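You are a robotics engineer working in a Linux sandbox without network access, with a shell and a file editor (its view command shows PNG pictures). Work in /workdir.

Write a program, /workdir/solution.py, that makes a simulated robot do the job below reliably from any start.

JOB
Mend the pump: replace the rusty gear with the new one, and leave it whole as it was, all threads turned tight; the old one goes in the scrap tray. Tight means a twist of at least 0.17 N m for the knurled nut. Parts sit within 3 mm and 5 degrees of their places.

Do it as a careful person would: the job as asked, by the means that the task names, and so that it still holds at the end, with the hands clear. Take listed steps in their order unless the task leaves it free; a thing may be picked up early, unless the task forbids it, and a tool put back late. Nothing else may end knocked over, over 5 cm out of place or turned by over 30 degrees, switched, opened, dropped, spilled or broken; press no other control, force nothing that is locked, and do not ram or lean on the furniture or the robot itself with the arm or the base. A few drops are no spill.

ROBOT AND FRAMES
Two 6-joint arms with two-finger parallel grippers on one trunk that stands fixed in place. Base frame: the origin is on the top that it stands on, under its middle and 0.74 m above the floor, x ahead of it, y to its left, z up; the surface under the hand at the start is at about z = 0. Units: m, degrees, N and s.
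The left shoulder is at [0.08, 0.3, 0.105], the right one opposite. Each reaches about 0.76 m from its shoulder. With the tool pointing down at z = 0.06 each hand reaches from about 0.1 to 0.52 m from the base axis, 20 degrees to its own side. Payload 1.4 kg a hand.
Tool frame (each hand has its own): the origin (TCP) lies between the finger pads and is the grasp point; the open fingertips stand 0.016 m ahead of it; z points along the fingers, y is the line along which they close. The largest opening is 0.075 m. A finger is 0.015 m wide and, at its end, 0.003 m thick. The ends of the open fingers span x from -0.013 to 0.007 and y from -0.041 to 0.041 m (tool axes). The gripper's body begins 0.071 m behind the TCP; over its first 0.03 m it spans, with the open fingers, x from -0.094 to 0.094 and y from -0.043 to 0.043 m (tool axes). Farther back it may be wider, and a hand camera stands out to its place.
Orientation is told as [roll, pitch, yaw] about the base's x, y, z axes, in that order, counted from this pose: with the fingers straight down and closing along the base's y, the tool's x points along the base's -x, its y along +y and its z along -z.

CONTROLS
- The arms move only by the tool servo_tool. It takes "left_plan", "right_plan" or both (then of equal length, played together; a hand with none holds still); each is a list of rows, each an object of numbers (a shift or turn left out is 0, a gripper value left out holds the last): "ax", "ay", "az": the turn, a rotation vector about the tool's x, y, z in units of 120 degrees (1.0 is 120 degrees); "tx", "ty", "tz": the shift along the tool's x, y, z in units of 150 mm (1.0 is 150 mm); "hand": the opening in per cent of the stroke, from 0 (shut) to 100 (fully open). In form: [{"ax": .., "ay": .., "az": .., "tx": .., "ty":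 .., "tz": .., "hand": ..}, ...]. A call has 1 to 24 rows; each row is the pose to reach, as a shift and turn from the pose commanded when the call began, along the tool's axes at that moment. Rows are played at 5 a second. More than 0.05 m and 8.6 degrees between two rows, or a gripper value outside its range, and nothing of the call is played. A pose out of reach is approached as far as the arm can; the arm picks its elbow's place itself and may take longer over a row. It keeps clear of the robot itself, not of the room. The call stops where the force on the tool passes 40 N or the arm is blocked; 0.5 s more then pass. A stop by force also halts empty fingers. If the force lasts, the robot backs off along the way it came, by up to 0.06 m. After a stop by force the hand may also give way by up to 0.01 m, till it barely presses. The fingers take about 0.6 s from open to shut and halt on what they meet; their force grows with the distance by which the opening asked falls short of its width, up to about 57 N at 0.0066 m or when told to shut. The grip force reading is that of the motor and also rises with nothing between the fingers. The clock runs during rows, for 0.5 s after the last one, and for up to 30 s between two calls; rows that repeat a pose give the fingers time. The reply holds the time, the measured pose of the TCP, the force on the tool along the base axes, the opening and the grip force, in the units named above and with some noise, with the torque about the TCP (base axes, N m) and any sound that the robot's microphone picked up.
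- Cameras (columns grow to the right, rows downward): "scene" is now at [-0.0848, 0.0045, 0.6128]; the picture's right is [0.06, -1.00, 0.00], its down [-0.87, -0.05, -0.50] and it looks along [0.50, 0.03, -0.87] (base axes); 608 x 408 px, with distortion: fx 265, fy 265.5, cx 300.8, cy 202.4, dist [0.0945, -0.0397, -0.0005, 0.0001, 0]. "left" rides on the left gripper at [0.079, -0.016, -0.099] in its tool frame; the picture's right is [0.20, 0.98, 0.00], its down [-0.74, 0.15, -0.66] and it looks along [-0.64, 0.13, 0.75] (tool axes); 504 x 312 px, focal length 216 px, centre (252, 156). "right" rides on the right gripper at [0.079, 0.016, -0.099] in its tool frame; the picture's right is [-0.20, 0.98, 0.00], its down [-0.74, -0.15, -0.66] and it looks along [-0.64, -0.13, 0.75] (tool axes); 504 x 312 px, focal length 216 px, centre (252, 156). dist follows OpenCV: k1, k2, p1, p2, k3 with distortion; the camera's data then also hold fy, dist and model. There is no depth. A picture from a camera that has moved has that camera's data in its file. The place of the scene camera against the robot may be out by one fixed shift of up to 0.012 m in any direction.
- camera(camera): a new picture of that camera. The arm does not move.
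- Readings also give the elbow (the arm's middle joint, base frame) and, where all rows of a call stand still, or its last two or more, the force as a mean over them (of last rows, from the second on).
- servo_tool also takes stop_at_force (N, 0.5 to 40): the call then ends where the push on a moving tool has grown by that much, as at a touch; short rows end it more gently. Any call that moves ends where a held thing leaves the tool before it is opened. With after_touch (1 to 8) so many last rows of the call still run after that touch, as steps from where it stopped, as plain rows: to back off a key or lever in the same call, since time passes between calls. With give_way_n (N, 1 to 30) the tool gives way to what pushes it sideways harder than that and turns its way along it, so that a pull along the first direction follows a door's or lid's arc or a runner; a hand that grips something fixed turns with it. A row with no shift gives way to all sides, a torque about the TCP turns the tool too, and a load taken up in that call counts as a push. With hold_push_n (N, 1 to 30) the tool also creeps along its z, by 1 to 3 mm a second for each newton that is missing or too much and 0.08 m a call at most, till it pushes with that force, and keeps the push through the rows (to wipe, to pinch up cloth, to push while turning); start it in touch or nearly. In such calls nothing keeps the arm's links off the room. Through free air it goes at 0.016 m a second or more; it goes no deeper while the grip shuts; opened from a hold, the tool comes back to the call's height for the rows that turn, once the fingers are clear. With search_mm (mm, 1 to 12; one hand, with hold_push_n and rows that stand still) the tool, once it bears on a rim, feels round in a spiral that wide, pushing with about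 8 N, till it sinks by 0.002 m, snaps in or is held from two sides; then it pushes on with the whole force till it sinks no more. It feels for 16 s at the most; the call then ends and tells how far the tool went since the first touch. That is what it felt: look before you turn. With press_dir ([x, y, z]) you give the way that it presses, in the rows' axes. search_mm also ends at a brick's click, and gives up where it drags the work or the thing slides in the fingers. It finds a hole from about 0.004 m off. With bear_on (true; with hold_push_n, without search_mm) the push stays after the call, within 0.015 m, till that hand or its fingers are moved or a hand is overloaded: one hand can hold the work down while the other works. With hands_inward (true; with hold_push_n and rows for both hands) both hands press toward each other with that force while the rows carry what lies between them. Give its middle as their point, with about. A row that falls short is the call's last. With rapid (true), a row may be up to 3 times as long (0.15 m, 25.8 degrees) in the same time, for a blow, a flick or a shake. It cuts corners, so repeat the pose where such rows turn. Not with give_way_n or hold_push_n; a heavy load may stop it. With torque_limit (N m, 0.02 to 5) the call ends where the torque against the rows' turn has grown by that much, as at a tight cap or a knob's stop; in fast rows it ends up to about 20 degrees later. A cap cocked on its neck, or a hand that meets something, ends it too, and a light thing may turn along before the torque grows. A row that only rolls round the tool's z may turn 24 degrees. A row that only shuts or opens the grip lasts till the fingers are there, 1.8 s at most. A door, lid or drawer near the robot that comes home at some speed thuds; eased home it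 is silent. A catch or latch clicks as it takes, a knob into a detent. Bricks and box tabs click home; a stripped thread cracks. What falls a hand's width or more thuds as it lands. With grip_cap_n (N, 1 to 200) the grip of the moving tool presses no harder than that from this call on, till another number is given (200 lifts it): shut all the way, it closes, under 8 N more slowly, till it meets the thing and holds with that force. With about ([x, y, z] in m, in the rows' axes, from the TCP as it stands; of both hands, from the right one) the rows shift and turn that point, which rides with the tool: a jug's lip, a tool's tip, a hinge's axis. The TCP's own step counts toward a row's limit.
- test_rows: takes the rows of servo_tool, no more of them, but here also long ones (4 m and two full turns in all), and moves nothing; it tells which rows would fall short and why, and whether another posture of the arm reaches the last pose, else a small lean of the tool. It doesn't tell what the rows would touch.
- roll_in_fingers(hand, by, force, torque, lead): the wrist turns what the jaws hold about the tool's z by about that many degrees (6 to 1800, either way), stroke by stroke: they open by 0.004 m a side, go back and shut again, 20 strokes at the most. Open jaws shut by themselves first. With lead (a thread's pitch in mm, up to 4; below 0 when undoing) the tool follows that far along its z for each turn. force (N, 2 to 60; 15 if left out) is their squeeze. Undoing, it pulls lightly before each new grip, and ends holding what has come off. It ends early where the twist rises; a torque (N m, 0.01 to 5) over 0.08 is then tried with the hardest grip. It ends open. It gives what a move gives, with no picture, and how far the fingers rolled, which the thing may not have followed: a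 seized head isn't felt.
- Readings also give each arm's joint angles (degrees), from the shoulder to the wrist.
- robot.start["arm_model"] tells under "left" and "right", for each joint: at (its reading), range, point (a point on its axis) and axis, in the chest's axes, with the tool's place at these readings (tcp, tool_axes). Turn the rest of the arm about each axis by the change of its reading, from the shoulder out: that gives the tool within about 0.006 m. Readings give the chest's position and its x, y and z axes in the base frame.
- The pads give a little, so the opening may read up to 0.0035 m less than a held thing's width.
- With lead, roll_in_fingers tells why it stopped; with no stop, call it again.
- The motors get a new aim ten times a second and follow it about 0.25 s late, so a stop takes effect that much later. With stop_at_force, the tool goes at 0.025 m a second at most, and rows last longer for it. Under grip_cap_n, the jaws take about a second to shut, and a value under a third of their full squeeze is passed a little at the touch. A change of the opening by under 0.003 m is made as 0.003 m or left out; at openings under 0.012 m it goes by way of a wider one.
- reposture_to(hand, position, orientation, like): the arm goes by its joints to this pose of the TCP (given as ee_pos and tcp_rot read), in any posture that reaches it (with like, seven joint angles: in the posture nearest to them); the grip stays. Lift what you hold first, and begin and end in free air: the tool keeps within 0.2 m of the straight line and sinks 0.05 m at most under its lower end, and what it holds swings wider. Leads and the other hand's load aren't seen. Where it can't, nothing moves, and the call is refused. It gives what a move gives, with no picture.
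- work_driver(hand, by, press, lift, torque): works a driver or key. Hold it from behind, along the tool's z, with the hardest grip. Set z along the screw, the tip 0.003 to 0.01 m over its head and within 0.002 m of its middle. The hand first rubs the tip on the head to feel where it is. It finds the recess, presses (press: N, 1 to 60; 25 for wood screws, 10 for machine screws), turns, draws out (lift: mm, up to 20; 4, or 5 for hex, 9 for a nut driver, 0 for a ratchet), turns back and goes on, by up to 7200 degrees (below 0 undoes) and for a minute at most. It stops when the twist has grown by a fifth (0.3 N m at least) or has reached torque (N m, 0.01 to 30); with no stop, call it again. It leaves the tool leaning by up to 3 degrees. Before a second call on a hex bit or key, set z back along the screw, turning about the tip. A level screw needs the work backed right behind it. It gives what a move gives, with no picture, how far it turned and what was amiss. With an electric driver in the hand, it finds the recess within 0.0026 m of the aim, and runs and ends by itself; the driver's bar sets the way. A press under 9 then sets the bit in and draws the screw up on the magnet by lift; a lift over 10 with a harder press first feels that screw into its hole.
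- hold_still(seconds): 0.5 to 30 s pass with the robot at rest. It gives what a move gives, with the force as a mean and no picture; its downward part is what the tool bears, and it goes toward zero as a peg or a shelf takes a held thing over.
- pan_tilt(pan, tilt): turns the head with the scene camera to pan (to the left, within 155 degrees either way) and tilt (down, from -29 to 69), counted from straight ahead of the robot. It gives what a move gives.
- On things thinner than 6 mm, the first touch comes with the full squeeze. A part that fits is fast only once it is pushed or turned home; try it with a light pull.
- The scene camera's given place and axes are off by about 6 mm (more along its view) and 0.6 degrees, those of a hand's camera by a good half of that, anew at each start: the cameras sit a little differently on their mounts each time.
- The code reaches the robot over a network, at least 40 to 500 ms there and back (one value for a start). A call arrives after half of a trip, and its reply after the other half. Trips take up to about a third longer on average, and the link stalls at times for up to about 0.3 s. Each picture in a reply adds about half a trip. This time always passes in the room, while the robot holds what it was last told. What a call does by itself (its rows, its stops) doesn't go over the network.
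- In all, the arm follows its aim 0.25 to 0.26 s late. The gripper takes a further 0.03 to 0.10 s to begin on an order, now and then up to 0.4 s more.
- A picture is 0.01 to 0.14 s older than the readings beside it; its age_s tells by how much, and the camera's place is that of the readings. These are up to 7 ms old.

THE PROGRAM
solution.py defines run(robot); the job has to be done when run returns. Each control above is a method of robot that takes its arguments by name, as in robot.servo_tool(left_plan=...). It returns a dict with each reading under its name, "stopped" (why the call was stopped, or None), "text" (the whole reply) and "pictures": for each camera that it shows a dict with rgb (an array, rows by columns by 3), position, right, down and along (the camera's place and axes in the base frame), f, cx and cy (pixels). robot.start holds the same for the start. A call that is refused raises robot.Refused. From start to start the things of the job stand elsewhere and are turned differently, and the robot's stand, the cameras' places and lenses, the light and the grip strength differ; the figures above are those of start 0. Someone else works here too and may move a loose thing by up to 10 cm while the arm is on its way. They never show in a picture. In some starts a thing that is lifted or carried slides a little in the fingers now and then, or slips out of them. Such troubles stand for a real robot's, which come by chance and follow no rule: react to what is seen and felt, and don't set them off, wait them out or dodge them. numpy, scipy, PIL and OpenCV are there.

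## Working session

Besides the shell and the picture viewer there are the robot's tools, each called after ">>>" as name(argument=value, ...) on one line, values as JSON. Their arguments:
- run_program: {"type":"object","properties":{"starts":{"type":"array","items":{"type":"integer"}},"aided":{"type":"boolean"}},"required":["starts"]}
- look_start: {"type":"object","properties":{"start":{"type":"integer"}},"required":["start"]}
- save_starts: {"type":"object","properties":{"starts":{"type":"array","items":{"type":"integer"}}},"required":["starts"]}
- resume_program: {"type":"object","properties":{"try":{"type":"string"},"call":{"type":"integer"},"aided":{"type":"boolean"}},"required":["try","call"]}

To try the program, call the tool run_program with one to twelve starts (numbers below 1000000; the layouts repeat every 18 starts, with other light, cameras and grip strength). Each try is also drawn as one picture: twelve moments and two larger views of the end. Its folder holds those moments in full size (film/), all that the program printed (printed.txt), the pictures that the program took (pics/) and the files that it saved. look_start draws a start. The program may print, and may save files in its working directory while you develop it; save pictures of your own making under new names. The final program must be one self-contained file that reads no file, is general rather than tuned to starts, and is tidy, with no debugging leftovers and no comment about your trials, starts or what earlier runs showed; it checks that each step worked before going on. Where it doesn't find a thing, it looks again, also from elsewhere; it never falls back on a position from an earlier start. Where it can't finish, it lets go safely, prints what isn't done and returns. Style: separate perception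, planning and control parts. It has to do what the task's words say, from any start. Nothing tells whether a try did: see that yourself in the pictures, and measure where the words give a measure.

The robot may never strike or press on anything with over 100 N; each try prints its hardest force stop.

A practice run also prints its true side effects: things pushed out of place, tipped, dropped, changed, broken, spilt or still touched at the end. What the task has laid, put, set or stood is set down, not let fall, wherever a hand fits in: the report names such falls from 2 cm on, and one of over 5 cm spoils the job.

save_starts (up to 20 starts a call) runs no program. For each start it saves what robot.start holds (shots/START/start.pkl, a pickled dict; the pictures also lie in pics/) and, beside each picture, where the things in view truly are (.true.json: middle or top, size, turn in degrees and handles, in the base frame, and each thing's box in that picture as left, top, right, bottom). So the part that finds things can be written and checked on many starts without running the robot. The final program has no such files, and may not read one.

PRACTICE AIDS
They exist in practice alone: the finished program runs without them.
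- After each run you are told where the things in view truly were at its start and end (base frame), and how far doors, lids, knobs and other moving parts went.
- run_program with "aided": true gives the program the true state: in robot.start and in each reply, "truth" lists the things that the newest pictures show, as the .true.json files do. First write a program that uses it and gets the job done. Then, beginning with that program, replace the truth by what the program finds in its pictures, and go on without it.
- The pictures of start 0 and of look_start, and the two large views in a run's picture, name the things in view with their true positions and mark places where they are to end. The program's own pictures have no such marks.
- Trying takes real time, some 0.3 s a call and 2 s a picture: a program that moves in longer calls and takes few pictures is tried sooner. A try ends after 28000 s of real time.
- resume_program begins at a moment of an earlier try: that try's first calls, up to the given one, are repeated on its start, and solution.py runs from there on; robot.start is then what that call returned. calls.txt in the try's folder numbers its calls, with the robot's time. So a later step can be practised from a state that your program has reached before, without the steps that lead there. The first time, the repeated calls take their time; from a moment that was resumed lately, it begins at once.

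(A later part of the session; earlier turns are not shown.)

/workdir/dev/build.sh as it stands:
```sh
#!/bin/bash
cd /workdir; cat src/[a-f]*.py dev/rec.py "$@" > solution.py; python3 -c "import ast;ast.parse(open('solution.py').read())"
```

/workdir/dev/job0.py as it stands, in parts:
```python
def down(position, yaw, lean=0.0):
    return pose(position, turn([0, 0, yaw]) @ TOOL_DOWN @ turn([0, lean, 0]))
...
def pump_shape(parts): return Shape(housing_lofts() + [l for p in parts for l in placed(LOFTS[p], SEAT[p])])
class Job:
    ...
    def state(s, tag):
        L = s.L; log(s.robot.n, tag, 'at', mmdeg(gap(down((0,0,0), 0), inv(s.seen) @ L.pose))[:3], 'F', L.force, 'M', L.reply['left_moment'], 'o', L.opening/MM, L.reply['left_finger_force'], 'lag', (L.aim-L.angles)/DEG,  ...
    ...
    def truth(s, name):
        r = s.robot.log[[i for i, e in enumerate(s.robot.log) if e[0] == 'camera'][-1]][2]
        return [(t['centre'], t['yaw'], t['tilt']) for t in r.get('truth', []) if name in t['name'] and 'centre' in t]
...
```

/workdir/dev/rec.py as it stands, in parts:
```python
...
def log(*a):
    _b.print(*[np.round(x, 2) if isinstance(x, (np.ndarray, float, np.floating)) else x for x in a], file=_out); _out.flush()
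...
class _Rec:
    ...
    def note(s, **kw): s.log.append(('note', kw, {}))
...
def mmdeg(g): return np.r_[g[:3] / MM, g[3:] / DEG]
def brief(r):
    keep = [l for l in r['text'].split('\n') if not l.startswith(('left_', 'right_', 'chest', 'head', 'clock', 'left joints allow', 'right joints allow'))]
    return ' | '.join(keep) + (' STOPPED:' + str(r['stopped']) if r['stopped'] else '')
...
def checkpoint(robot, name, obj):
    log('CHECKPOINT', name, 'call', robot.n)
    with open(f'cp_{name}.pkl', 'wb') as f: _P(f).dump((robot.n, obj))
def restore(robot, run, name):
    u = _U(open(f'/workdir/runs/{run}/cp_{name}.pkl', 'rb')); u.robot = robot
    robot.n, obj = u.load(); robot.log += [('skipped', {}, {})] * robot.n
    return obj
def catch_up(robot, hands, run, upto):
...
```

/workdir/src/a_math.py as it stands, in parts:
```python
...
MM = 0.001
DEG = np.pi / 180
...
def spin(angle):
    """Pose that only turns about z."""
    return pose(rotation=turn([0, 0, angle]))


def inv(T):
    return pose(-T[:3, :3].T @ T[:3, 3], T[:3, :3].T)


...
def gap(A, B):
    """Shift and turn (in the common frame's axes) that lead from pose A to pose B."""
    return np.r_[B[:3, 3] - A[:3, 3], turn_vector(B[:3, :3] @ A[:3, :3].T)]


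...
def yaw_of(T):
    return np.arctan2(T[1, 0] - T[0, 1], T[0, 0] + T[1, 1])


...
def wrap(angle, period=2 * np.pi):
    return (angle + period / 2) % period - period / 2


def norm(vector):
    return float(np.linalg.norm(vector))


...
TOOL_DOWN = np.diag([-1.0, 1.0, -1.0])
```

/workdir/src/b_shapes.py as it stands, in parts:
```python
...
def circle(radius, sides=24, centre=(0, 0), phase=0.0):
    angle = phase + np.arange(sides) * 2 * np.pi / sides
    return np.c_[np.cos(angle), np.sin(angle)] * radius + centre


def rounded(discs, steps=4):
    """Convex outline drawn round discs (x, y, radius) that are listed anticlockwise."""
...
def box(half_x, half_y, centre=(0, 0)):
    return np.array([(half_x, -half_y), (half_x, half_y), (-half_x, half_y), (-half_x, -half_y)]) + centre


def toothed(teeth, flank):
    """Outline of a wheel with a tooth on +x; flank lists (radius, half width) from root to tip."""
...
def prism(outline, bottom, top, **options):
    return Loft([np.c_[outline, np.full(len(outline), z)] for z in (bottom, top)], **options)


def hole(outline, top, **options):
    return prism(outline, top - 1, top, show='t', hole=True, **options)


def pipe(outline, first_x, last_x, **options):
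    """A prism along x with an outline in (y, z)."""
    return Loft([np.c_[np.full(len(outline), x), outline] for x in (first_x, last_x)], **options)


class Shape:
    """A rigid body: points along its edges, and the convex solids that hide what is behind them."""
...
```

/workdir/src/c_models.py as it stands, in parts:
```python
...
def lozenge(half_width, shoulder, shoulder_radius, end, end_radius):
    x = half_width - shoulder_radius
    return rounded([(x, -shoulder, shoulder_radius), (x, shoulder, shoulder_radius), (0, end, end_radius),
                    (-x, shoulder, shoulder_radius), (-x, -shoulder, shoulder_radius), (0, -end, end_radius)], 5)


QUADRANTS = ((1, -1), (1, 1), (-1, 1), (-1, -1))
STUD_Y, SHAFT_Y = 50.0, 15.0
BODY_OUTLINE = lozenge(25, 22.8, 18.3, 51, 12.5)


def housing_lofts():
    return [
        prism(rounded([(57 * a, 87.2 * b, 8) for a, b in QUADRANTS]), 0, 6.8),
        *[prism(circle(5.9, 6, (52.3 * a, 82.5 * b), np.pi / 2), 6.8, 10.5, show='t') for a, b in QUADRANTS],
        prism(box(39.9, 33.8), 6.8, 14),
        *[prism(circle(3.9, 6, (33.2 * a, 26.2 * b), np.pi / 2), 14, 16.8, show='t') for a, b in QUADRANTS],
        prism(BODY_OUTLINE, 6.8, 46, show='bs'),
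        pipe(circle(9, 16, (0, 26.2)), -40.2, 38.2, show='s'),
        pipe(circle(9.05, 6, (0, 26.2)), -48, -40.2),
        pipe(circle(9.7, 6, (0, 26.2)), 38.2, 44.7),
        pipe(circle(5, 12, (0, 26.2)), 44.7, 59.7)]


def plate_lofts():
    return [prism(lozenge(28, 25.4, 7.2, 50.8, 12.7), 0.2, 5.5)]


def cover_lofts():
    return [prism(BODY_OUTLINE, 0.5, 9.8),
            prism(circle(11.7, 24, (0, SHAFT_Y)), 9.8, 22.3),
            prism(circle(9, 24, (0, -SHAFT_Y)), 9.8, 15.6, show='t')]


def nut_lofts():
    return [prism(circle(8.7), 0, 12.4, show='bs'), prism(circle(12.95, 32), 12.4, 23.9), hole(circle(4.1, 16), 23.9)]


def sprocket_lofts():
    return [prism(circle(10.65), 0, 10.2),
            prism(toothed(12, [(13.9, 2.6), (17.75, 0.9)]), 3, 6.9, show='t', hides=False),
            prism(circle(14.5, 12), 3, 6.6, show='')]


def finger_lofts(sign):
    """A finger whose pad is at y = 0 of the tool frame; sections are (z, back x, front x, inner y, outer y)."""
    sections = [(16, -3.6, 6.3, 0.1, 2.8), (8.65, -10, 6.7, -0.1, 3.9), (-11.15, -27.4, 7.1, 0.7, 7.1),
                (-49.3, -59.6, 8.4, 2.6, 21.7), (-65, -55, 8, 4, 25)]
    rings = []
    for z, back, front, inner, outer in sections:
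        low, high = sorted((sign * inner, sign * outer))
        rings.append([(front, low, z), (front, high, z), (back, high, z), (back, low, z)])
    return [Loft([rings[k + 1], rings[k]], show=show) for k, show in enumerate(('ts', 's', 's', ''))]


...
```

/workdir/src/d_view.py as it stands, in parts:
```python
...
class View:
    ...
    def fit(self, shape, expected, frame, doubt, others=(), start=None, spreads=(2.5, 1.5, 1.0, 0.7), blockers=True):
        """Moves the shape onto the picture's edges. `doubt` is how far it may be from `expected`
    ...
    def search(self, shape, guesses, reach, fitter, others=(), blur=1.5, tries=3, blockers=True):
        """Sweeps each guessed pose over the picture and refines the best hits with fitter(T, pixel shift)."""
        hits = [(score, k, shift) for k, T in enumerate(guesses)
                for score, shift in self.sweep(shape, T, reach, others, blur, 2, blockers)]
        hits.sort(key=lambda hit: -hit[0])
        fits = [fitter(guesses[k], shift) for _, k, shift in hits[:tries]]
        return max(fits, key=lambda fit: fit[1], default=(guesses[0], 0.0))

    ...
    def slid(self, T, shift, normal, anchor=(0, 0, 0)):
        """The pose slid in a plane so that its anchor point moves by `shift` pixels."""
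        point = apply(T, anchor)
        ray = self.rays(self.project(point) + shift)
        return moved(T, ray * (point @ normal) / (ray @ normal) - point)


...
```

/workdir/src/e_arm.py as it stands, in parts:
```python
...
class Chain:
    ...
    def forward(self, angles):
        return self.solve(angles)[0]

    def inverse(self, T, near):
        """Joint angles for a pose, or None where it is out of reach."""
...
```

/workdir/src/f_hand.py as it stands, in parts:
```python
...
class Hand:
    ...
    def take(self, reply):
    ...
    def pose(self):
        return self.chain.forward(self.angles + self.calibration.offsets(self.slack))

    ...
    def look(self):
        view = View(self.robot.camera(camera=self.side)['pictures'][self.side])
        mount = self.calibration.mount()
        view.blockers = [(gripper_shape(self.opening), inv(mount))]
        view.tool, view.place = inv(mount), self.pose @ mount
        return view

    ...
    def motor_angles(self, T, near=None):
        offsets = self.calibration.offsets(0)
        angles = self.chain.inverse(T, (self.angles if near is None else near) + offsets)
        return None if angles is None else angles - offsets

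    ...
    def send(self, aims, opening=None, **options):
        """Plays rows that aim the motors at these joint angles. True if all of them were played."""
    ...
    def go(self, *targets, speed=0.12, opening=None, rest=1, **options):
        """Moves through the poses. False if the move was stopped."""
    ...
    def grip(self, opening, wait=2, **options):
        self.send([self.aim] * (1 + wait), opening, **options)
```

View /tmp/a.png

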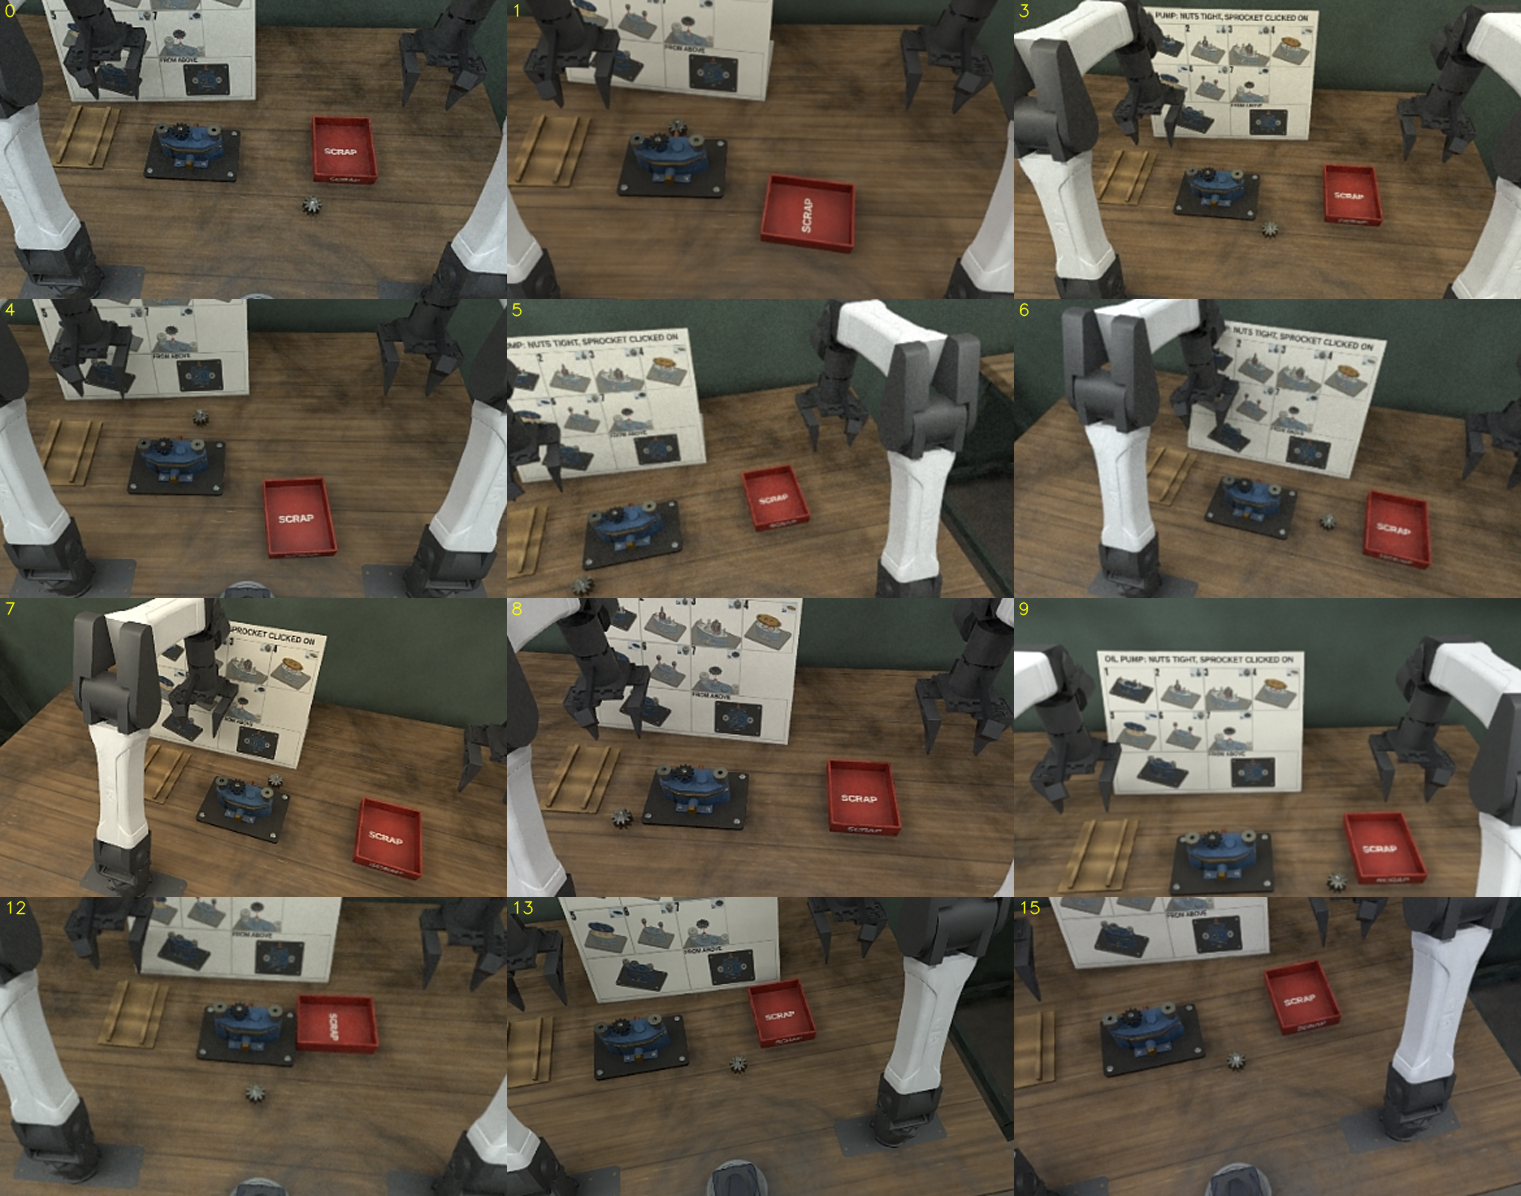

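```bash
cd /workdir && python3 - <<'E'
s=open('src/c_models.py').read()
a=s.index('QUADRANTS ='); b=s.index('def finger_lofts')
new='''QUADRANTS = ((1, -1), (1, 1), (-1, 1), (-1, -1))
STUD_Y, SHAFT_Y = 50.0, 15.0
BODY_OUTLINE = lozenge(25.1, 22.6, 19, 50.4, 13)
GEAR_OUTLINE = toothed(10, [(11.3, 2.4), (15, 2.25), (17.8, 0.85)])


def cavity_outline(radius):
    angle = np.linspace(-1, 1, 25)[:-1] * (np.pi - np.arccos(SHAFT_Y / radius))
    half = np.c_[-radius * np.sin(angle), SHAFT_Y + radius * np.cos(angle)]
    return np.vstack([half, -half])


def housing_lofts():
    return [
        prism(rounded([(57 * a, 87.2 * b, 8) for a, b in QUADRANTS]), 0, 6.8),
        *[prism(circle(5.9, 6, (52.3 * a, 82.5 * b), np.pi / 2), 6.8, 10.5, show='t') for a, b in QUADRANTS],
        prism(box(39.9, 33.8), 6.8, 14),
        *[prism(circle(3.9, 6, (33.2 * a, 26.2 * b), np.pi / 2), 14, 16.8, show='t') for a, b in QUADRANTS],
        prism(BODY_OUTLINE, 6.8, 45.7),
        hole(cavity_outline(18.2), 45.7),
        *[prism(circle(3.5, 16, (0, y)), 45.7, 73.2) for y in (STUD_Y, -STUD_Y)],
        prism(circle(5.9, 20, (0, SHAFT_Y)), 45.7, 75.5),
        prism(circle(4.7, 20, (0, SHAFT_Y)), 75.5, 84.3, show='ts'),
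        pipe(circle(9, 16, (0, 26.2)), -40.2, 38.2, show='s'),
        pipe(circle(9.05, 6, (0, 26.2)), -48, -40.2),
        pipe(circle(9.7, 6, (0, 26.2)), 38.2, 44.7),
        pipe(circle(5, 12, (0, 26.2)), 44.7, 59.7)]


def teeth_lofts():
    tips = np.vstack([GEAR_OUTLINE[k::6] for k in (2, 3)])
    return [prism(GEAR_OUTLINE, 0, 19.9, show='t', hides=False),
            prism(circle(11.3, 10, phase=np.pi / 10), 0, 19.9, show=''),
            *[prism(GEAR_OUTLINE[6 * k:6 * k + 6], 0, 19.9, show='bs', weight=0.5) for k in range(10)]]


def gear_lofts():
    return [*teeth_lofts(), prism(circle(5.9), 19.9, 33.2)]


def plate_lofts():
    return [prism(lozenge(28.2, 24.8, 7.7, 50.2, 13.3), 0, 4.6),
            *[hole(circle(radius, 20, (0, sign * y)), 4.6)
              for radius, y in ((4.5, STUD_Y), (6.2, SHAFT_Y)) for sign in (1, -1)]]


def cover_lofts():
    return [prism(BODY_OUTLINE, 0, 9.6),
            prism(circle(11.9, 24, (0, SHAFT_Y)), 9.6, 21.5),
            prism(circle(9, 24, (0, -SHAFT_Y)), 9.6, 15.5),
            hole(circle(6, 20, (0, SHAFT_Y)), 21.5),
            *[hole(circle(4.3, 20, (0, y)), 9.6) for y in (STUD_Y, -STUD_Y)]]


def nut_lofts():
    return [prism(circle(8.7), 0, 12.4, show='bs'), prism(circle(12.95, 32), 12.4, 23.9), hole(circle(4.1, 16), 23.9)]


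def sprocket_lofts():
    return [prism(circle(10.65), 0, 10.2),
            hole(circle(5, 20), 10.2),
            prism(toothed(12, [(13.9, 2.6), (17.75, 0.9)]), 3, 6.9, show='t', hides=False),
            prism(circle(14.5, 12), 3, 6.6, show='')]


def rest_lofts():
    return [prism(box(80.2, 55.2), 0, 6.7), *[prism(box(76, 3.8, (0, y)), 6.7, 17) for y in (32.3, -32.3)]]


def tray_lofts():
    walls = [box(75, 1.5, (0, 58.5 * sign)) for sign in (1, -1)] + [box(1.5, 60, (73.5 * sign, 0)) for sign in (1, -1)]
    return [prism(box(75, 60), 0, 30, hides=False), hole(box(72, 57), 30), *[prism(wall, 0, 30, show='') for wall in walls]]


'''
open('src/c_models.py','w').write((s[:a]+new+s[b:]).replace("    tips = np.vstack([GEAR_OUTLINE[k::6] for k in (2, 3)])\n",""))
E
cat >> dev/job0.py <<'E'
    def held(s, shape, guess, view=None):
        L = s.L; view = view or L.look()
        T, sc = view.fit(shape, view.tool @ guess, view.tool, np.r_[2*MM, .5*MM, 1*MM, .7*DEG, 2*DEG, 5*DEG])
        return inv(view.tool) @ T, sc
    def both(s, shape, guess, tag=''):
        L = s.L; view = L.look()
        H, sc = s.held(shape, guess, view)
        pump = pump_shape(s.parts)
        T, sp = view.fit(pump, inv(view.place) @ s.pump, view.tool, np.r_[[1.5*MM]*3, [.4*DEG]*3], others=[(shape, view.tool @ H)])
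        s.seen = view.place @ T
        s.robot.note(tag=tag, T=T, tool=view.tool, place=view.place, parts=list(s.parts), opening=L.opening, held=H)
        log(s.robot.n, 'both', tag, sc, sp, 'held', mmdeg(gap(guess, H)), 'rel', mmdeg(gap(np.eye(4), inv(T) @ view.tool @ H)))
        return H
    def standing(s, shape, guess, yaws):
        view = s.L.look(); back = inv(view.place)
        def fitter(T, d):
            T = view.slid(T, d, back[:3,2])
            return view.fit(shape, T, pose(T[:3,3], back[:3,:3]), np.r_[4*MM,4*MM,.5*MM,.1*DEG,.1*DEG,6*DEG])
        T, sc = view.search(shape, [back @ guess @ spin(a*DEG) for a in yaws], 14, fitter)
        W = view.place @ T; log(s.robot.n, 'standing', sc, W[:3,3]/MM, yaw_of(W)/DEG); return W
    def settle(s, tgt, within=.5*MM, tries=6):
        L = s.L; errs = []
        for k in range(tries):
            L.go(tgt, speed=.04); e = gap(L.pose, tgt); errs.append(mmdeg(e)[:3].round(1))
            if norm(e[:2]) < within and abs(e[2]) < 1.2*MM: break
        log('   settle', *errs, mmdeg(e)[3:])
E
cat > dev/exp8.py <<'E'
def main(robot):
    J = restore(robot, '010_start2', 'end'); L = J.L
    catch_up(robot, [L], '011_start2', 352)
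    gear = Shape(gear_lofts()); W = pose([.212,.02,0]) @ spin(18*DEG)
    L.grip(.03)
    for h in (.075, .065):
        L.go(down(W[:3,3] + (0,0,h), -60*DEG)); W = J.standing(gear, W, (-12,0,12))
    J.settle(down((*W[:2,3], .06), -60*DEG), 1*MM); L.go(down((*W[:2,3], .0385), -60*DEG), speed=.03); L.grip(0); J.state('grip')
    H = inv(L.pose) @ W
    L.go(down((*W[:2,3], .125), -60*DEG), J.pump @ down((0,-.015,.125), -60*DEG))
    seat = pose([0,-.015,.026]) @ spin(18*DEG)
    def at(h, d=(0,0)): return J.seen @ pose([*d, h]) @ seat @ inv(H)
    def rel(tag):
        log(robot.n, tag, mmdeg(gap(seat, inv(J.seen) @ L.pose @ H)), 'F', L.force, 'lag', (L.aim-L.angles)/DEG, brief(L.reply))
        return (inv(J.seen) @ L.pose @ H)[2,3] - .026
    H = J.both(gear, H, 'high')
    H = H @ spin(-wrap(yaw_of(inv(J.seen) @ L.pose @ H) - 18*DEG, 36*DEG) + wrap(yaw_of(inv(J.seen) @ L.pose @ H) - 18*DEG, 36*DEG))
    L.go(at(.04)); H = J.both(gear, H, 'mid')
    checkpoint(robot, 'above', (J, H))
    for trial, d in enumerate([(0,0), (0,0), (.001,0), (0,.001), (-.0015,0), (0,-.0015), (.002,.001), (0,0)]):
        log('TRIAL', d)
        L.go(at(.025, d), speed=.03); H = J.both(gear, H, 'hover'); J.settle(at(.024, d))
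        L.go(at(.015, d), speed=.012); z = rel('down')
        if z > .018:
            J.both(gear, H, 'contact'); log('   truth', J.truth('rusty'))
            for radius in (.003, .005):
                a = np.arange(1, 21) * 2*np.pi/10
                path = [L.motor_angles(at(.013, np.array(d) + min(1, (k+1)/4, (19-k)/4)*radius*np.array([np.cos(t), np.sin(t)]))) for k, t in enumerate(a)]
                L.send(path); z = rel('wiggle')
                if z < .018: break
        if z < .018:
            L.go(at(-.004), speed=.02); rel('seat'); J.both(gear, H, 'seated'); log('   truth', J.truth('gear'))
        L.go(at(.028), speed=.03)
    checkpoint(robot, 'end', (J, H))
E
dev/build.sh dev/job0.py dev/exp8.py
```

```text
(no output)
```

>>> resume_program(try="011_start2", call=352, aided=true)

```text
start 2: the program ran to its end; ended at 615 s after 111 calls; force stops 0; side effects: op worn is still touched; picture: runs/012_start2/film.png
truly, at the start (base frame, m): new gear middle [0.362, 0.007, 0.018], turned 58.0 degrees; brass wear plate middle [0.34, 0.15, 0.049], turned -90.0 degrees; pump cover middle [0.34, 0.15, 0.062], turned -90.0 degrees; knurled nut middle [0.34, 0.2, 0.073], turned -90.0 degrees; knurled nut middle [0.34, 0.1, 0.073], turned -90.0 degrees; drive sprocket middle [0.34, 0.165, 0.079], turned -90.0 degrees; scrap tray top [0.36, -0.16, 0.004], turned -90.0 degrees; ribbed rest middle [0.37, 0.385, 0.009], turned -90.0 degrees; scrap tray middle [0.36, -0.16, 0.015], turned -90.0 degrees; leaflet middle [0.632, 0.069, 0.133], turned -91.0 degrees
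truly, at the end (base frame, m): long drive gear middle [0.34, 0.165, 0.056], turned -90.0 degrees; new gear middle [0.362, 0.007, 0.018], turned 58.0 degrees; brass wear plate middle [0.409, 0.383, 0.02], turned -90.0 degrees; pump cover middle [0.329, 0.381, 0.028], turned -90.0 degrees; knurled nut middle [0.228, 0.15, 0.012], turned -92.0 degrees; knurled nut middle [0.231, 0.092, 0.012], turned -91.0 degrees; drive sprocket middle [0.227, 0.214, 0.006], turned -91.0 degrees; rusty gear middle [0.341, 0.136, 0.067], turned -54.0 degrees; scrap tray top [0.36, -0.16, 0.004], turned -90.0 degrees; scrap tray middle [0.36, -0.16, 0.015], turned -90.0 degrees; ribbed rest middle [0.37, 0.385, 0.009], turned -90.0 degrees; leaflet middle [0.632, 0.069, 0.133], turned -91.0 degrees
```

```bash
cd /workdir; cat runs/012*/log.txt | cut -c1-230
```

```text
355 standing 0.51 [211.51  19.19  -0.01] 0.17
357 standing 0.52 [211.34  19.1    0.01] -0.05
   settle [ 1.5 -0.4  0.8] [-0.2  0.2  1.4] [ 0.6 -0.9  0.9] [-0.  -0.7  0.5] [-0.22  0.1   0.11]
363 grip at [-130.43 -129.41   38.87] F [ 0.  -1.6  4. ] M [0.01, -0.03, 0.0] o 10.7 55.6 lag [-0.28  0.43  0.71 -0.62 -0.27  0.22] 
365 both high 0.5 0.66 held [-0.15  0.06 -0.37 -0.14 -0.17 -0.99] rel [  2.52 -15.49  83.52   0.08  -0.66   0.94]
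367 both mid 0.52 0.65 held [ 0.15 -0.14 -0.16  0.08 -0.07  0.13] rel [  0.5  -14.13  64.56   0.18   0.39  17.74]
CHECKPOINT above call 367
TRIAL (0, 0)
369 both hover 0.56 0.65 held [ 0.11 -0.05 -0.28  0.02 -0.08  0.12] rel [ -0.29 -14.5   50.22   0.03   0.26  18.07]
   settle [0.3 0.5 1.2] [0.5 0.3 1. ] [ 0.1 -0.5  0.8] [-0.18 -0.02 -0.13]
373 down [ 1.9  -0.35 17.9  -0.28 -0.24  0.12] F [ 2.5 -3.1  5.4] lag [-0.06  0.54  1.11 -0.69 -0.28 -0.27] 
374 seat [ 1.76 -0.44 17.39 -0.66 -1.74 -0.05] F [ 4.2 -3.2 16.7] lag [ 0.12  2.9   2.82 -3.1   0.02  0.27] 
375 both seated 0.54 0.65 held [ 0.11 -0.02 -0.26 -0.04 -0.1  -0.01] rel [  1.64 -15.28  44.77  -0.91  -1.76  17.91]
   truth [([0.34, 0.165, 0.056], -90.0, 0), ([0.362, 0.007, 0.018], 58.0, 0), ([0.34, 0.135, 0.064], -54.0, 2)]
TRIAL (0, 0)
378 both hover 0.54 0.65 held [ 0.26 -0.06 -0.28  0.05  0.2  -0.19] rel [  0.37 -15.05  45.45   0.47   0.47  18.25]
   settle [ 0.3 -0.5  2. ] [1.1 0.1 1.4] [-1.   0.1  1.6] [-0.6  0.3  1.2] [-0.7  0.2  1. ] [ 0.9 -0.6 -0.5] [-0.05 -0.26 -0.06]
385 down [ 0.14  0.56 18.05  0.17  0.   -0.17] F [ 4.  -2.7  6.6] lag [ 0.26  0.5   1.11 -1.1   0.24 -0.19] 
386 both contact 0.51 0.64 held [ 0.02 -0.08 -0.12  0.08 -0.15  0.12] rel [ -0.29 -14.05  44.71  -0.01   0.16  17.83]
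   truth [([0.339, 0.136, 0.064], -54.0, 0)]
387 wiggle [ 0.01  0.97 18.6  -0.14 -0.21  0.01] F [ 0.6 -0.1  3.1] lag [ 0.14  0.54  0.56 -0.86  0.01  0.12] 
388 wiggle [ 0.1   1.09 18.49 -0.14 -0.36  0.04] F [-1.2  1.1  3.6] lag [ 0.06  0.67  0.37 -0.67 -0.07  0.08] 
TRIAL (0.001, 0)
391 both hover 0.55 0.65 held [ 0.03  0.   -0.15 -0.05 -0.19 -0.12] rel [  3.31 -16.68  50.25  -0.25  -0.42  17.89]
   settle [0.2 0.2 1.3] [ 0.3 -1.3  0.8] [-2.2  0.2  0.2] [ 0.  -0.1 -0.1] [ 0.   -0.11  0.17]
396 down [ 1.64 -0.17 18.26 -0.08 -0.1  -0.09] F [ 1.6 -0.2  4.1] lag [ 0.42  0.56  1.21 -0.95  0.39  0.45] 
397 both contact 0.54 0.65 held [-0.03 -0.03 -0.16 -0.03 -0.24  0.22] rel [  1.67 -15.2   44.9   -0.38  -0.22  17.72]
   truth [([0.341, 0.135, 0.064], -54.0, 0)]
398 wiggle [ 1.83  0.15 18.93 -0.3  -0.43 -0.02] F [-1.5  0.3  2.7] lag [ 0.03  0.59  0.61 -0.69  0.03  0.12] 
399 wiggle [ 1.7   0.02 19.03 -0.3  -0.6  -0.04] F [ 1.  -1.8  3.6] lag [-0.11  0.77  0.4  -0.51 -0.06  0.06] 
TRIAL (0, 0.001)
402 both hover 0.56 0.66 held [ 0.04 -0.03 -0.16  0.02 -0.05  0.05] rel [  0.5  -14.87  48.3    0.06   0.2   17.92]
   settle [ 0.9 -0.5  2.3] [-0.7  0.4  1.6] [-0.5  0.3  1.5] [-0.6  0.4  0.8] [-0.2  0.9  0.3] [-0.  -0.2 -0.3] [ 0.09  0.02 -0.04]
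409 down [ 0.73  0.45 18.37  0.06 -0.17  0.15] F [ 3.1 -1.8  5.4] lag [ 0.16  0.49  1.24 -1.01  0.31  0.12] 
410 both contact 0.55 0.65 held [ 0.1  -0.09 -0.11  0.08 -0.03 -0.07] rel [  0.34 -14.51  44.96  -0.03  -0.07  18.15]
   truth [([0.34, 0.136, 0.063], -54.0, 0)]
411 wiggle [ 0.42  0.52 19.06 -0.38 -0.61  0.06] F [ 1.6 -0.2  3.4] lag [ 0.02  0.82  0.36 -0.46 -0.   -0.08] 
412 wiggle [ 0.35  0.73 19.07 -0.39 -0.62 -0.01] F [-3.5  1.7  1.2] lag [ 0.1   0.88  0.28 -0.43  0.01  0.  ] 
TRIAL (-0.0015, 0)
415 both hover 0.55 0.64 held [ 0.26  0.   -0.16  0.01  0.27 -0.35] rel [ -0.33 -14.93  47.45   0.51   0.34  18.28]
   settle [-0.5  0.8  2.3] [ 1.6 -0.6  2.2] [ 1.1 -1.   1.2] [ 0.3 -0.5  0.5] [-1.1  0.  -1.3] [-1.1  0.8 -0.5] [0.29 0.3  0.15]
422 down [-0.6  -0.36 18.74 -0.03 -0.38 -0.14] F [ 4.5 -2.4  6.5] lag [ 0.15  0.75  1.03 -0.8   0.21  0.39] 
423 both contact 0.53 0.64 held [-0.07  0.03  0.02 -0.05 -0.07 -0.11] rel [ -1.29 -14.91  45.4    0.03  -0.36  17.93]
   truth [([0.338, 0.135, 0.064], -54.0, 0)]
424 wiggle [-1.6   0.22 19.44 -0.2  -0.54 -0.14] F [-1.   0.8  2.3] lag [-0.01  0.85  0.38 -0.66 -0.12  0.08] 
425 wiggle [-1.68 -0.06 19.34 -0.19 -0.42 -0.07] F [-1.3  0.3  3.4] lag [-0.04  0.71  0.53 -0.79 -0.07  0.01] 
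TRIAL (0, -0.0015)
428 both hover 0.55 0.65 held [-0.11 -0.    0.02 -0.   -0.2  -0.18] rel [  2.8  -17.6   51.53  -0.49  -0.55  18.28]
   settle [-0.5 -0.1  1.5] [-1.   0.2  1.9] [ 0.9 -0.1  2.9] [ 0.2 -0.4  1.1] [-0.21 -0.33 -0.01]
433 down [ 1.39 -2.5  19.23 -0.08 -0.16 -0.06] F [ 6.  -4.1  4.2] lag [ 0.23 -1.02  1.57 -1.19  0.37  0.54] 
434 both contact 0.53 0.65 held [ 0.01  0.01 -0.05 -0.02 -0.04 -0.07] rel [  1.12 -17.41  45.44  -0.15  -0.15  18.  ]
   truth [([0.341, 0.133, 0.064], -54.0, 0)]
435 wiggle [ 0.9  -2.42 18.81 -0.62 -0.73 -0.1 ] F [-2.7  1.2  2. ] lag [ 0.03  0.93  0.19 -0.17  0.13  0.11] 
436 wiggle [ 1.01 -2.08 18.79 -0.55 -0.79 -0.19] F [-2.4  1.5  1.7] lag [ 0.    0.97  0.13 -0.14  0.04  0.2 ] 
TRIAL (0.002, 0.001)
439 both hover 0.55 0.65 held [-0.02 -0.02 -0.01  0.01 -0.03 -0.16] rel [  4.8  -15.45  50.23  -0.33  -0.17  18.26]
   settle [ 0.8 -1.1  1.9] [-0.7  0.8  1.3] [-0.5  0.3 -0. ] [ 1.1 -0.8  1.9] [ 1.5 -0.3  1.8] [ 0.6 -0.8  0.9] [-0.18 -0.19  0.14]
446 down [ 2.84  0.28 18.83 -0.09 -0.07  0.07] F [-0.3  0.6  4.3] lag [-0.29  0.45  1.41 -1.14 -0.33  0.27] 
447 both contact 0.54 0.65 held [-0.12 -0.04 -0.05 -0.01 -0.26  0.07] rel [  2.79 -14.52  45.38  -0.29  -0.24  17.88]
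   truth [([0.342, 0.136, 0.064], -54.0, 0)]
448 wiggle [ 2.95  0.55 19.45 -0.42 -0.7  -0.09] F [-2.1 -0.3  3.7] lag [ 0.04  0.85  0.43 -0.45 -0.01  0.1 ] 
449 wiggle [ 2.88  0.53 19.44 -0.49 -0.8  -0.  ] F [-1.   0.9  2.3] lag [ 0.06  0.99  0.24 -0.29 -0.01  0.01] 
TRIAL (0, 0)
452 both hover 0.55 0.64 held [ 0.18 -0.   -0.12 -0.01  0.23 -0.15] rel [ -0.25 -14.93  46.5    0.4    0.47  18.4 ]
   settle [ 1.5 -1.1  2. ] [ 1.8 -1.   2.3] [0.1 0.3 1.7] [-0.7  0.2 -1.4] [-0.   0.3  1.8] [0.2 0.2 1.5] [-0.01 -0.03  0.06]
459 down [ 1.3  -0.64 18.27 -0.2  -0.31 -0.04] F [ 4.4 -3.7  6.7] lag [-0.22  0.65  1.04 -0.71  0.01 -0.28] 
460 both contact 0.54 0.65 held [-0.11  0.01 -0.12 -0.06 -0.27  0.06] rel [  1.05 -15.89  45.33  -0.4   -0.47  17.9 ]
   truth [([0.341, 0.135, 0.064], -54.0, 0)]
461 wiggle [ 0.87 -0.95 19.31 -0.47 -0.73  0.03] F [-1.2  0.4  2.6] lag [ 0.04  0.86  0.39 -0.38  0.01 -0.07] 
462 wiggle [ 0.73 -1.04 19.52 -0.52 -0.78  0.13] F [-3.3  1.9  0.9] lag [ 0.02  0.95  0.32 -0.33  0.03 -0.18] 
CHECKPOINT end call 463
```

```bash
cd /workdir && cat > dev/exp8.py <<'E'
def main(robot):
    J, H = restore(robot, '012_start2', 'end'); L = J.L
    gear = Shape(gear_lofts())
    seat = pose([0,-.015,.026])
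    def at(h, d=(0,0)): return J.seen @ pose([*d, h]) @ seat @ inv(H)
    def rel(tag):
        log(robot.n, tag, mmdeg(gap(seat, inv(J.seen) @ L.pose @ H)), 'F', L.force, 'lag', (L.aim-L.angles)/DEG, brief(L.reply))
        return (inv(J.seen) @ L.pose @ H)[2,3] - .026
    H = H @ pose([0,0,.0007]); H0 = H
    L.go(at(.03))
    for trial, d in enumerate([(0,0), (0,0), (0,0), (.001,0), (0,.001), (-.002,0), (0,-.0015), (.001,.001), (0,.001), (-.002,0), (0,-.0015), (.002,0)]):
        log('TRIAL', d)
        L.go(at(.027, d), speed=.03); H = J.both(gear, H0, 'hover'); J.settle(at(.024, d), tries=2)
        L.go(at(.014, d), speed=.012); z = rel('down')
        if z > .0175:
            if trial < 8:
              for radius in (.004, .007):
                a = np.arange(1, 24) * 2*np.pi/10
                path = [L.motor_angles(at(.013, np.array(d) + min(1, (k+1)/6, (22-k)/4)*radius*np.array([np.cos(t), np.sin(t)]))) for k, t in enumerate(a)]
                L.send(path); z = rel('wiggle')
                if z < .0175: break
            else:
                L.send([L.aim]*3, hold_push_n=5, search_mm=4); z = rel('search')
        if z < .0175:
            L.go(at(-.004), speed=.02); rel('seat'); J.both(gear, H0, 'seated'); log('   truth', J.truth('gear'))
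        L.go(at(.030), speed=.03); rel('up')
        if not L.aim_known:
            T = L.chain.forward(L.angles)
            L.take(robot.reposture_to(hand='left', position=list(T[:3,3]), orientation=list(Rotation.from_matrix(T[:3,:3] @ TOOL_DOWN).as_euler('xyz', degrees=True))))
            L.aim = L.chain.inverse(T, L.angles); L.aim_known = True; rel('resync')
    checkpoint(robot, 'end', (J, H))
E
dev/build.sh dev/job0.py dev/exp8.py
```

```text
(no output)
```

>>> resume_program(try="012_start2", call=463, aided=true)

```text
start 2: the program ran to its end; ended at 766 s after 98 calls; force stops 0; side effects: op worn is still touched; picture: runs/013_start2/film.png
truly, at the start (base frame, m): new gear middle [0.362, 0.007, 0.018], turned 58.0 degrees; brass wear plate middle [0.34, 0.15, 0.049], turned -90.0 degrees; pump cover middle [0.34, 0.15, 0.062], turned -90.0 degrees; knurled nut middle [0.34, 0.2, 0.073], turned -90.0 degrees; knurled nut middle [0.34, 0.1, 0.073], turned -90.0 degrees; drive sprocket middle [0.34, 0.165, 0.079], turned -90.0 degrees; scrap tray top [0.36, -0.16, 0.004], turned -90.0 degrees; ribbed rest middle [0.37, 0.385, 0.009], turned -90.0 degrees; scrap tray middle [0.36, -0.16, 0.015], turned -90.0 degrees; leaflet middle [0.632, 0.069, 0.133], turned -91.0 degrees
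truly, at the end (base frame, m): long drive gear middle [0.34, 0.165, 0.056], turned -90.0 degrees; new gear middle [0.362, 0.007, 0.018], turned 58.0 degrees; brass wear plate middle [0.409, 0.383, 0.02], turned -90.0 degrees; pump cover middle [0.329, 0.381, 0.028], turned -90.0 degrees; knurled nut middle [0.228, 0.15, 0.012], turned -92.0 degrees; knurled nut middle [0.231, 0.092, 0.012], turned -91.0 degrees; drive sprocket middle [0.227, 0.214, 0.006], turned -91.0 degrees; rusty gear middle [0.344, 0.134, 0.064], turned -72.0 degrees; scrap tray top [0.36, -0.16, 0.004], turned -90.0 degrees; scrap tray middle [0.36, -0.16, 0.015], turned -90.0 degrees; ribbed rest middle [0.37, 0.385, 0.009], turned -90.0 degrees; leaflet middle [0.632, 0.069, 0.133], turned -91.0 degrees
```

```bash
cd /workdir; cat runs/013*/log.txt | grep -v -e settle -e hover | sed 's/(\[0.362, 0.007, 0.018\], 58.0, 0), //' | cut -c1-260
```

```text
TRIAL (0, 0)
468 down [-0.44  0.38 12.55  0.16 -0.02  0.03] F [0.3 0.5 1.8] lag [ 0.17  0.48  0.11 -0.05  0.24  0.24] 
469 seat [-0.12 -0.45 -0.75 -0.21  0.01 -0.19] F [ 0.8 -1.5  3.4] lag [-0.25  0.72  0.91 -0.92 -0.18 -0.12] 
470 both seated 0.42 0.68 held [ 0.81 -0.11 -0.23 -0.05  0.63 -0.35] rel [ -0.64 -15.12  26.12   0.21   0.25  -0.43]
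   truth [([0.34, 0.165, 0.056], -90.0, 0), ([0.34, 0.135, 0.044], -73.0, 0)]
471 up [ 0.72 -0.12 25.57  0.09  0.26  0.05] F [ 3.4 -3.5 -3.1] lag [-0.09 -1.01 -0.78  0.92  0.45  0.37] 
TRIAL (0, 0)
476 down [ 0.79 -1.56 18.96 -0.25 -0.2   0.06] F [ 1.4 -3.5  6.2] lag [-0.34  0.61  1.48 -1.18  0.48  0.26] 
477 wiggle [ 0.42 -2.16 18.98 -0.66 -0.33 -0.09] F [ 0.9 -1.8  4.3] lag [ 0.08  0.54  0.76 -0.65  0.36  0.04] 
478 wiggle [-0.43 -0.07  8.98  0.34  0.76 -0.1 ] F [ 3.4 -2.6  0. ] lag [ 0.15 -0.94  0.27 -0.15  0.14  0.12] 
479 seat [ 0.52 -0.42 -0.75 -0.16 -0.23  0.07] F [ 4.3 -2.7  1.9] lag [ 0.06 -0.65  0.86 -0.74  0.39  0.27] 
480 both seated 0.43 0.69 held [ 0.85 -0.16 -0.31 -0.    0.62 -0.25] rel [ -0.06 -14.56  26.15   0.48   0.26  -0.22]
   truth [([0.34, 0.165, 0.056], -90.0, 0), ([0.34, 0.135, 0.044], -72.0, 0)]
481 up [-0.19  0.2  25.43  0.19  0.45 -0.11] F [-0.5  1.1 -3.9] lag [ 0.41 -1.19 -0.83  0.76  0.49  0.48] 
TRIAL (0, 0)
486 down [-0.29  0.08 12.74 -0.04 -0.03 -0.02] F [-0.3  0.9  1.1] lag [0.27 0.56 0.08 0.02 0.4  0.34] 
487 seat [-0.03  0.01 -1.16  0.08 -0.    0.03] F [ 3.3 -1.4  4.7] lag [ 0.2   0.63  1.   -0.99  0.31  0.26] 
488 both seated 0.41 0.68 held [ 0.79 -0.17 -0.17 -0.    0.62 -0.46] rel [ -0.8  -14.62  26.04   0.41   0.36  -0.31]
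   truth [([0.34, 0.165, 0.056], -90.0, 0), ([0.34, 0.135, 0.044], -73.0, 0)]
489 up [-1.03  0.43 24.45  0.32  0.64  0.05] F [-1.6  0.9 -3.8] lag [-0.22 -1.13 -0.94  0.75 -0.29  0.22] 
TRIAL (0.001, 0)
494 down [-0.32  0.68 12.32  0.05  0.36 -0.3 ] F [ 0.6 -2.1  0.5] lag [-0.15  0.42  0.12 -0.26  0.54 -0.09] 
495 seat [-0.4   0.01 -1.3  -0.02  0.2   0.02] F [ 2.9 -1.2  5.7] lag [ 0.29  0.5   1.05 -1.09  0.67  0.35] 
496 both seated 0.42 0.69 held [ 0.6  -0.18 -0.02  0.03  0.45 -0.23] rel [ -0.11 -13.95  25.89   0.52   0.57  -0.23]
   truth [([0.34, 0.165, 0.056], -90.0, 0), ([0.34, 0.136, 0.044], -72.0, 0)]
497 up [-1.02  0.61 23.28  0.42  0.57 -0.02] F [ 0.   0.3 -2.9] lag [ 0.26 -1.12 -1.22  1.03  0.64  0.35] 
TRIAL (0, 0.001)
502 down [-0.01  0.59 12.74 -0.01  0.01  0.06] F [-0.6 -0.5  0.8] lag [ 0.2   0.45  0.31 -0.09  0.56 -0.43] 
503 seat [-0.16  0.29 -1.37  0.07  0.09  0.03] F [ 2.3 -0.6  4.2] lag [ 0.25  0.53  0.99 -1.03  0.54  0.33] 
504 both seated 0.43 0.68 held [ 0.73 -0.22 -0.07  0.08  0.73 -0.32] rel [ -0.39 -13.52  25.88   0.81   0.58  -0.18]
   truth [([0.34, 0.165, 0.056], -90.0, 0), ([0.34, 0.136, 0.044], -72.0, 0)]
505 up [ 0.09  0.69 23.64  0.35  0.54  0.07] F [ 0.5  1.  -3.7] lag [ 0.36 -1.25 -0.95  0.95  0.58  0.38] 
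TRIAL (-0.002, 0)
510 down [-0.92  0.34 12.87  0.02 -0.19  0.05] F [-0.3 -0.5  2.4] lag [-0.17  0.45  0.27  0.04  0.3  -0.31] 
511 seat [-0.75  0.23 -0.74 -0.18 -0.03  0.13] F [ 2.4 -2.7  5.1] lag [-0.17  0.91  0.65 -0.82 -0.23 -0.38] 
512 both seated 0.41 0.68 held [ 0.68 -0.21 -0.08  0.07  0.63 -0.65] rel [ -0.73 -14.32  25.89   0.41   0.29   0.09]
   truth [([0.34, 0.165, 0.056], -90.0, 0), ([0.34, 0.135, 0.044], -72.0, 0)]
513 up [-0.41  0.54 25.2   0.34  0.46 -0.22] F [-0.5  2.  -3.3] lag [ 0.29 -1.04 -0.88  0.74  0.34 -0.17] 
TRIAL (0, -0.0015)
518 down [-0.67 -0.49 12.18  0.07  0.06 -0.13] F [1.1 0.6 0.9] lag [ 0.39  0.59 -0.12  0.06  0.36 -0.16] 
519 seat [ 0.3  -0.   -0.84  0.13  0.01 -0.1 ] F [ 2.7 -2.2  6.6] lag [-0.25  0.59  1.18 -1.13  0.28 -0.09] 
520 both seated 0.44 0.67 held [ 0.74 -0.18 -0.16  0.02  0.59 -0.56] rel [  0.13 -14.43  26.02   0.75   0.51  -0.35]
   truth [([0.34, 0.165, 0.056], -90.0, 0), ([0.341, 0.135, 0.044], -72.0, 0)]
521 up [-0.83  1.1  23.45  0.27  0.76  0.16] F [-0.4 -0.6 -3.5] lag [-0.06 -1.18 -1.09  0.89 -0.18  0.37] 
TRIAL (0.001, 0.001)
526 down [ 1.6   1.21 18.94  0.19 -0.12  0.03] F [ 3.5 -2.6  7.5] lag [ 0.25  0.67  1.52 -1.43  0.22 -0.41] 
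527 wiggle [ 1.76  1.37 19.02 -0.04 -0.56  0.06] F [ 5.1 -4.3  5.6] lag [-0.12  0.6   0.6  -0.71 -0.28 -0.1 ] 
528 wiggle [ 1.61  1.77 18.93  0.12 -0.51  0.18] F [ 3.1 -3.5  5.4] lag [-0.15  0.52  0.65 -0.82 -0.38 -0.22] 
529 up [-0.14 -0.2  26.84  0.06  0.12 -0.12] F [-4.9  3.2 -3.1] lag [ 0.2   0.33 -0.94  0.87 -0.37 -0.14] 
TRIAL (0, 0.001)
534 down [-0.52 -0.29 13.09 -0.23 -0.13 -0.  ] F [ 4.2 -1.6 -0.3] lag [ 0.16 -0.79  0.08  0.12 -0.26 -0.48] 
535 seat [-0.35  0.25 -0.74 -0.08 -0.14 -0.01] F [ 1.5 -1.8  6. ] lag [ 0.19  0.89  0.67 -0.79  0.35 -0.47] 
536 both seated 0.41 0.68 held [ 0.57 -0.21 -0.04  0.11  0.47 -0.85] rel [ -0.76 -14.17  25.88   0.29   0.31  -0.1 ]
   truth [([0.34, 0.165, 0.056], -90.0, 0), ([0.34, 0.136, 0.044], -72.0, 0)]
537 up [-1.22  0.82 23.8   0.3   0.54  0.06] F [ 0.7  0.7 -3.2] lag [ 0.27 -0.96 -1.31  1.04  0.44  0.3 ] 
TRIAL (-0.002, 0)
542 down [-3.   -0.27 18.9  -0.14  0.11  0.02] F [ 3.7 -3.1  7.1] lag [-0.26  0.76  1.21 -1.37  0.56 -0.37] 
543 search [-2.63 -0.67 18.69  0.04  0.41 -0.32] F [ 3.  -1.8 10.4] lag [0. 0. 0. 0. 0. 0.] the left tool went since the first touch: [0.0008, 0.0003, -0.0001]
544 up [ 0.77 -0.96 18.96  0.15  0.03  0.32] F [-5.   3.2 -1.7] lag [-0.32 -1.12 -2.12  2.53  0.27 -0.07] 
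545 resync [ 0.3  -1.31 19.16  0.05  0.15  0.24] F [ 0.1 -0.4  0.1] lag [-0.05  0.    0.05 -0.1   0.15  0.07] 
TRIAL (0, -0.0015)
550 down [-0.65 -1.19 12.26  0.03  0.15  0.1 ] F [ 0.8 -0.3  0.7] lag [-0.22  0.43  0.12 -0.08 -0.31  0.26] 
551 seat [ 0.6   0.25 -1.27 -0.06 -0.11  0.07] F [ 2.2 -2.5  5.1] lag [-0.15  0.64  0.88 -0.8   0.35 -0.32] 
552 both seated 0.42 0.69 held [ 0.65 -0.23 -0.1   0.09  0.52 -0.95] rel [ -0.31 -13.99  25.9    0.42   0.29  -0.45]
   truth [([0.34, 0.165, 0.056], -90.0, 0), ([0.34, 0.136, 0.044], -72.0, 0)]
553 up [-1.03 -0.18 26.53  0.01  0.42 -0.04] F [-1.2  0.7 -3.7] lag [ 0.3  -0.76 -0.91  0.7  -0.13  0.38] 
TRIAL (0.002, 0)
558 down [ 2.38 -0.72 19.58 -0.01 -0.01  0.26] F [ 5.1 -4.4  7. ] lag [-0.33  0.22  1.77 -1.61 -0.37 -0.62] 
559 search [ 2.24 -2.25 19.59  0.13  0.59  0.97] F [-2.3  1.9  7.3] lag [0. 0. 0. 0. 0. 0.] the left tool went since the first touch: [0.0007, -0.0003, 0.0001]
560 up [ 3.38 -1.71 19.96  0.14  0.13 -0.68] F [ 4.3 -1.1  3.3] lag [ 0.21 -1.67 -1.12  2.    0.34  0.32] 
561 resync [ 3.05 -1.37 20.07  0.2   0.23 -0.61] F [ 1.1 -0.6  0. ] lag [ 0.1  -0.03  0.05 -0.14  0.   -0.04] 
CHECKPOINT end call 561
```

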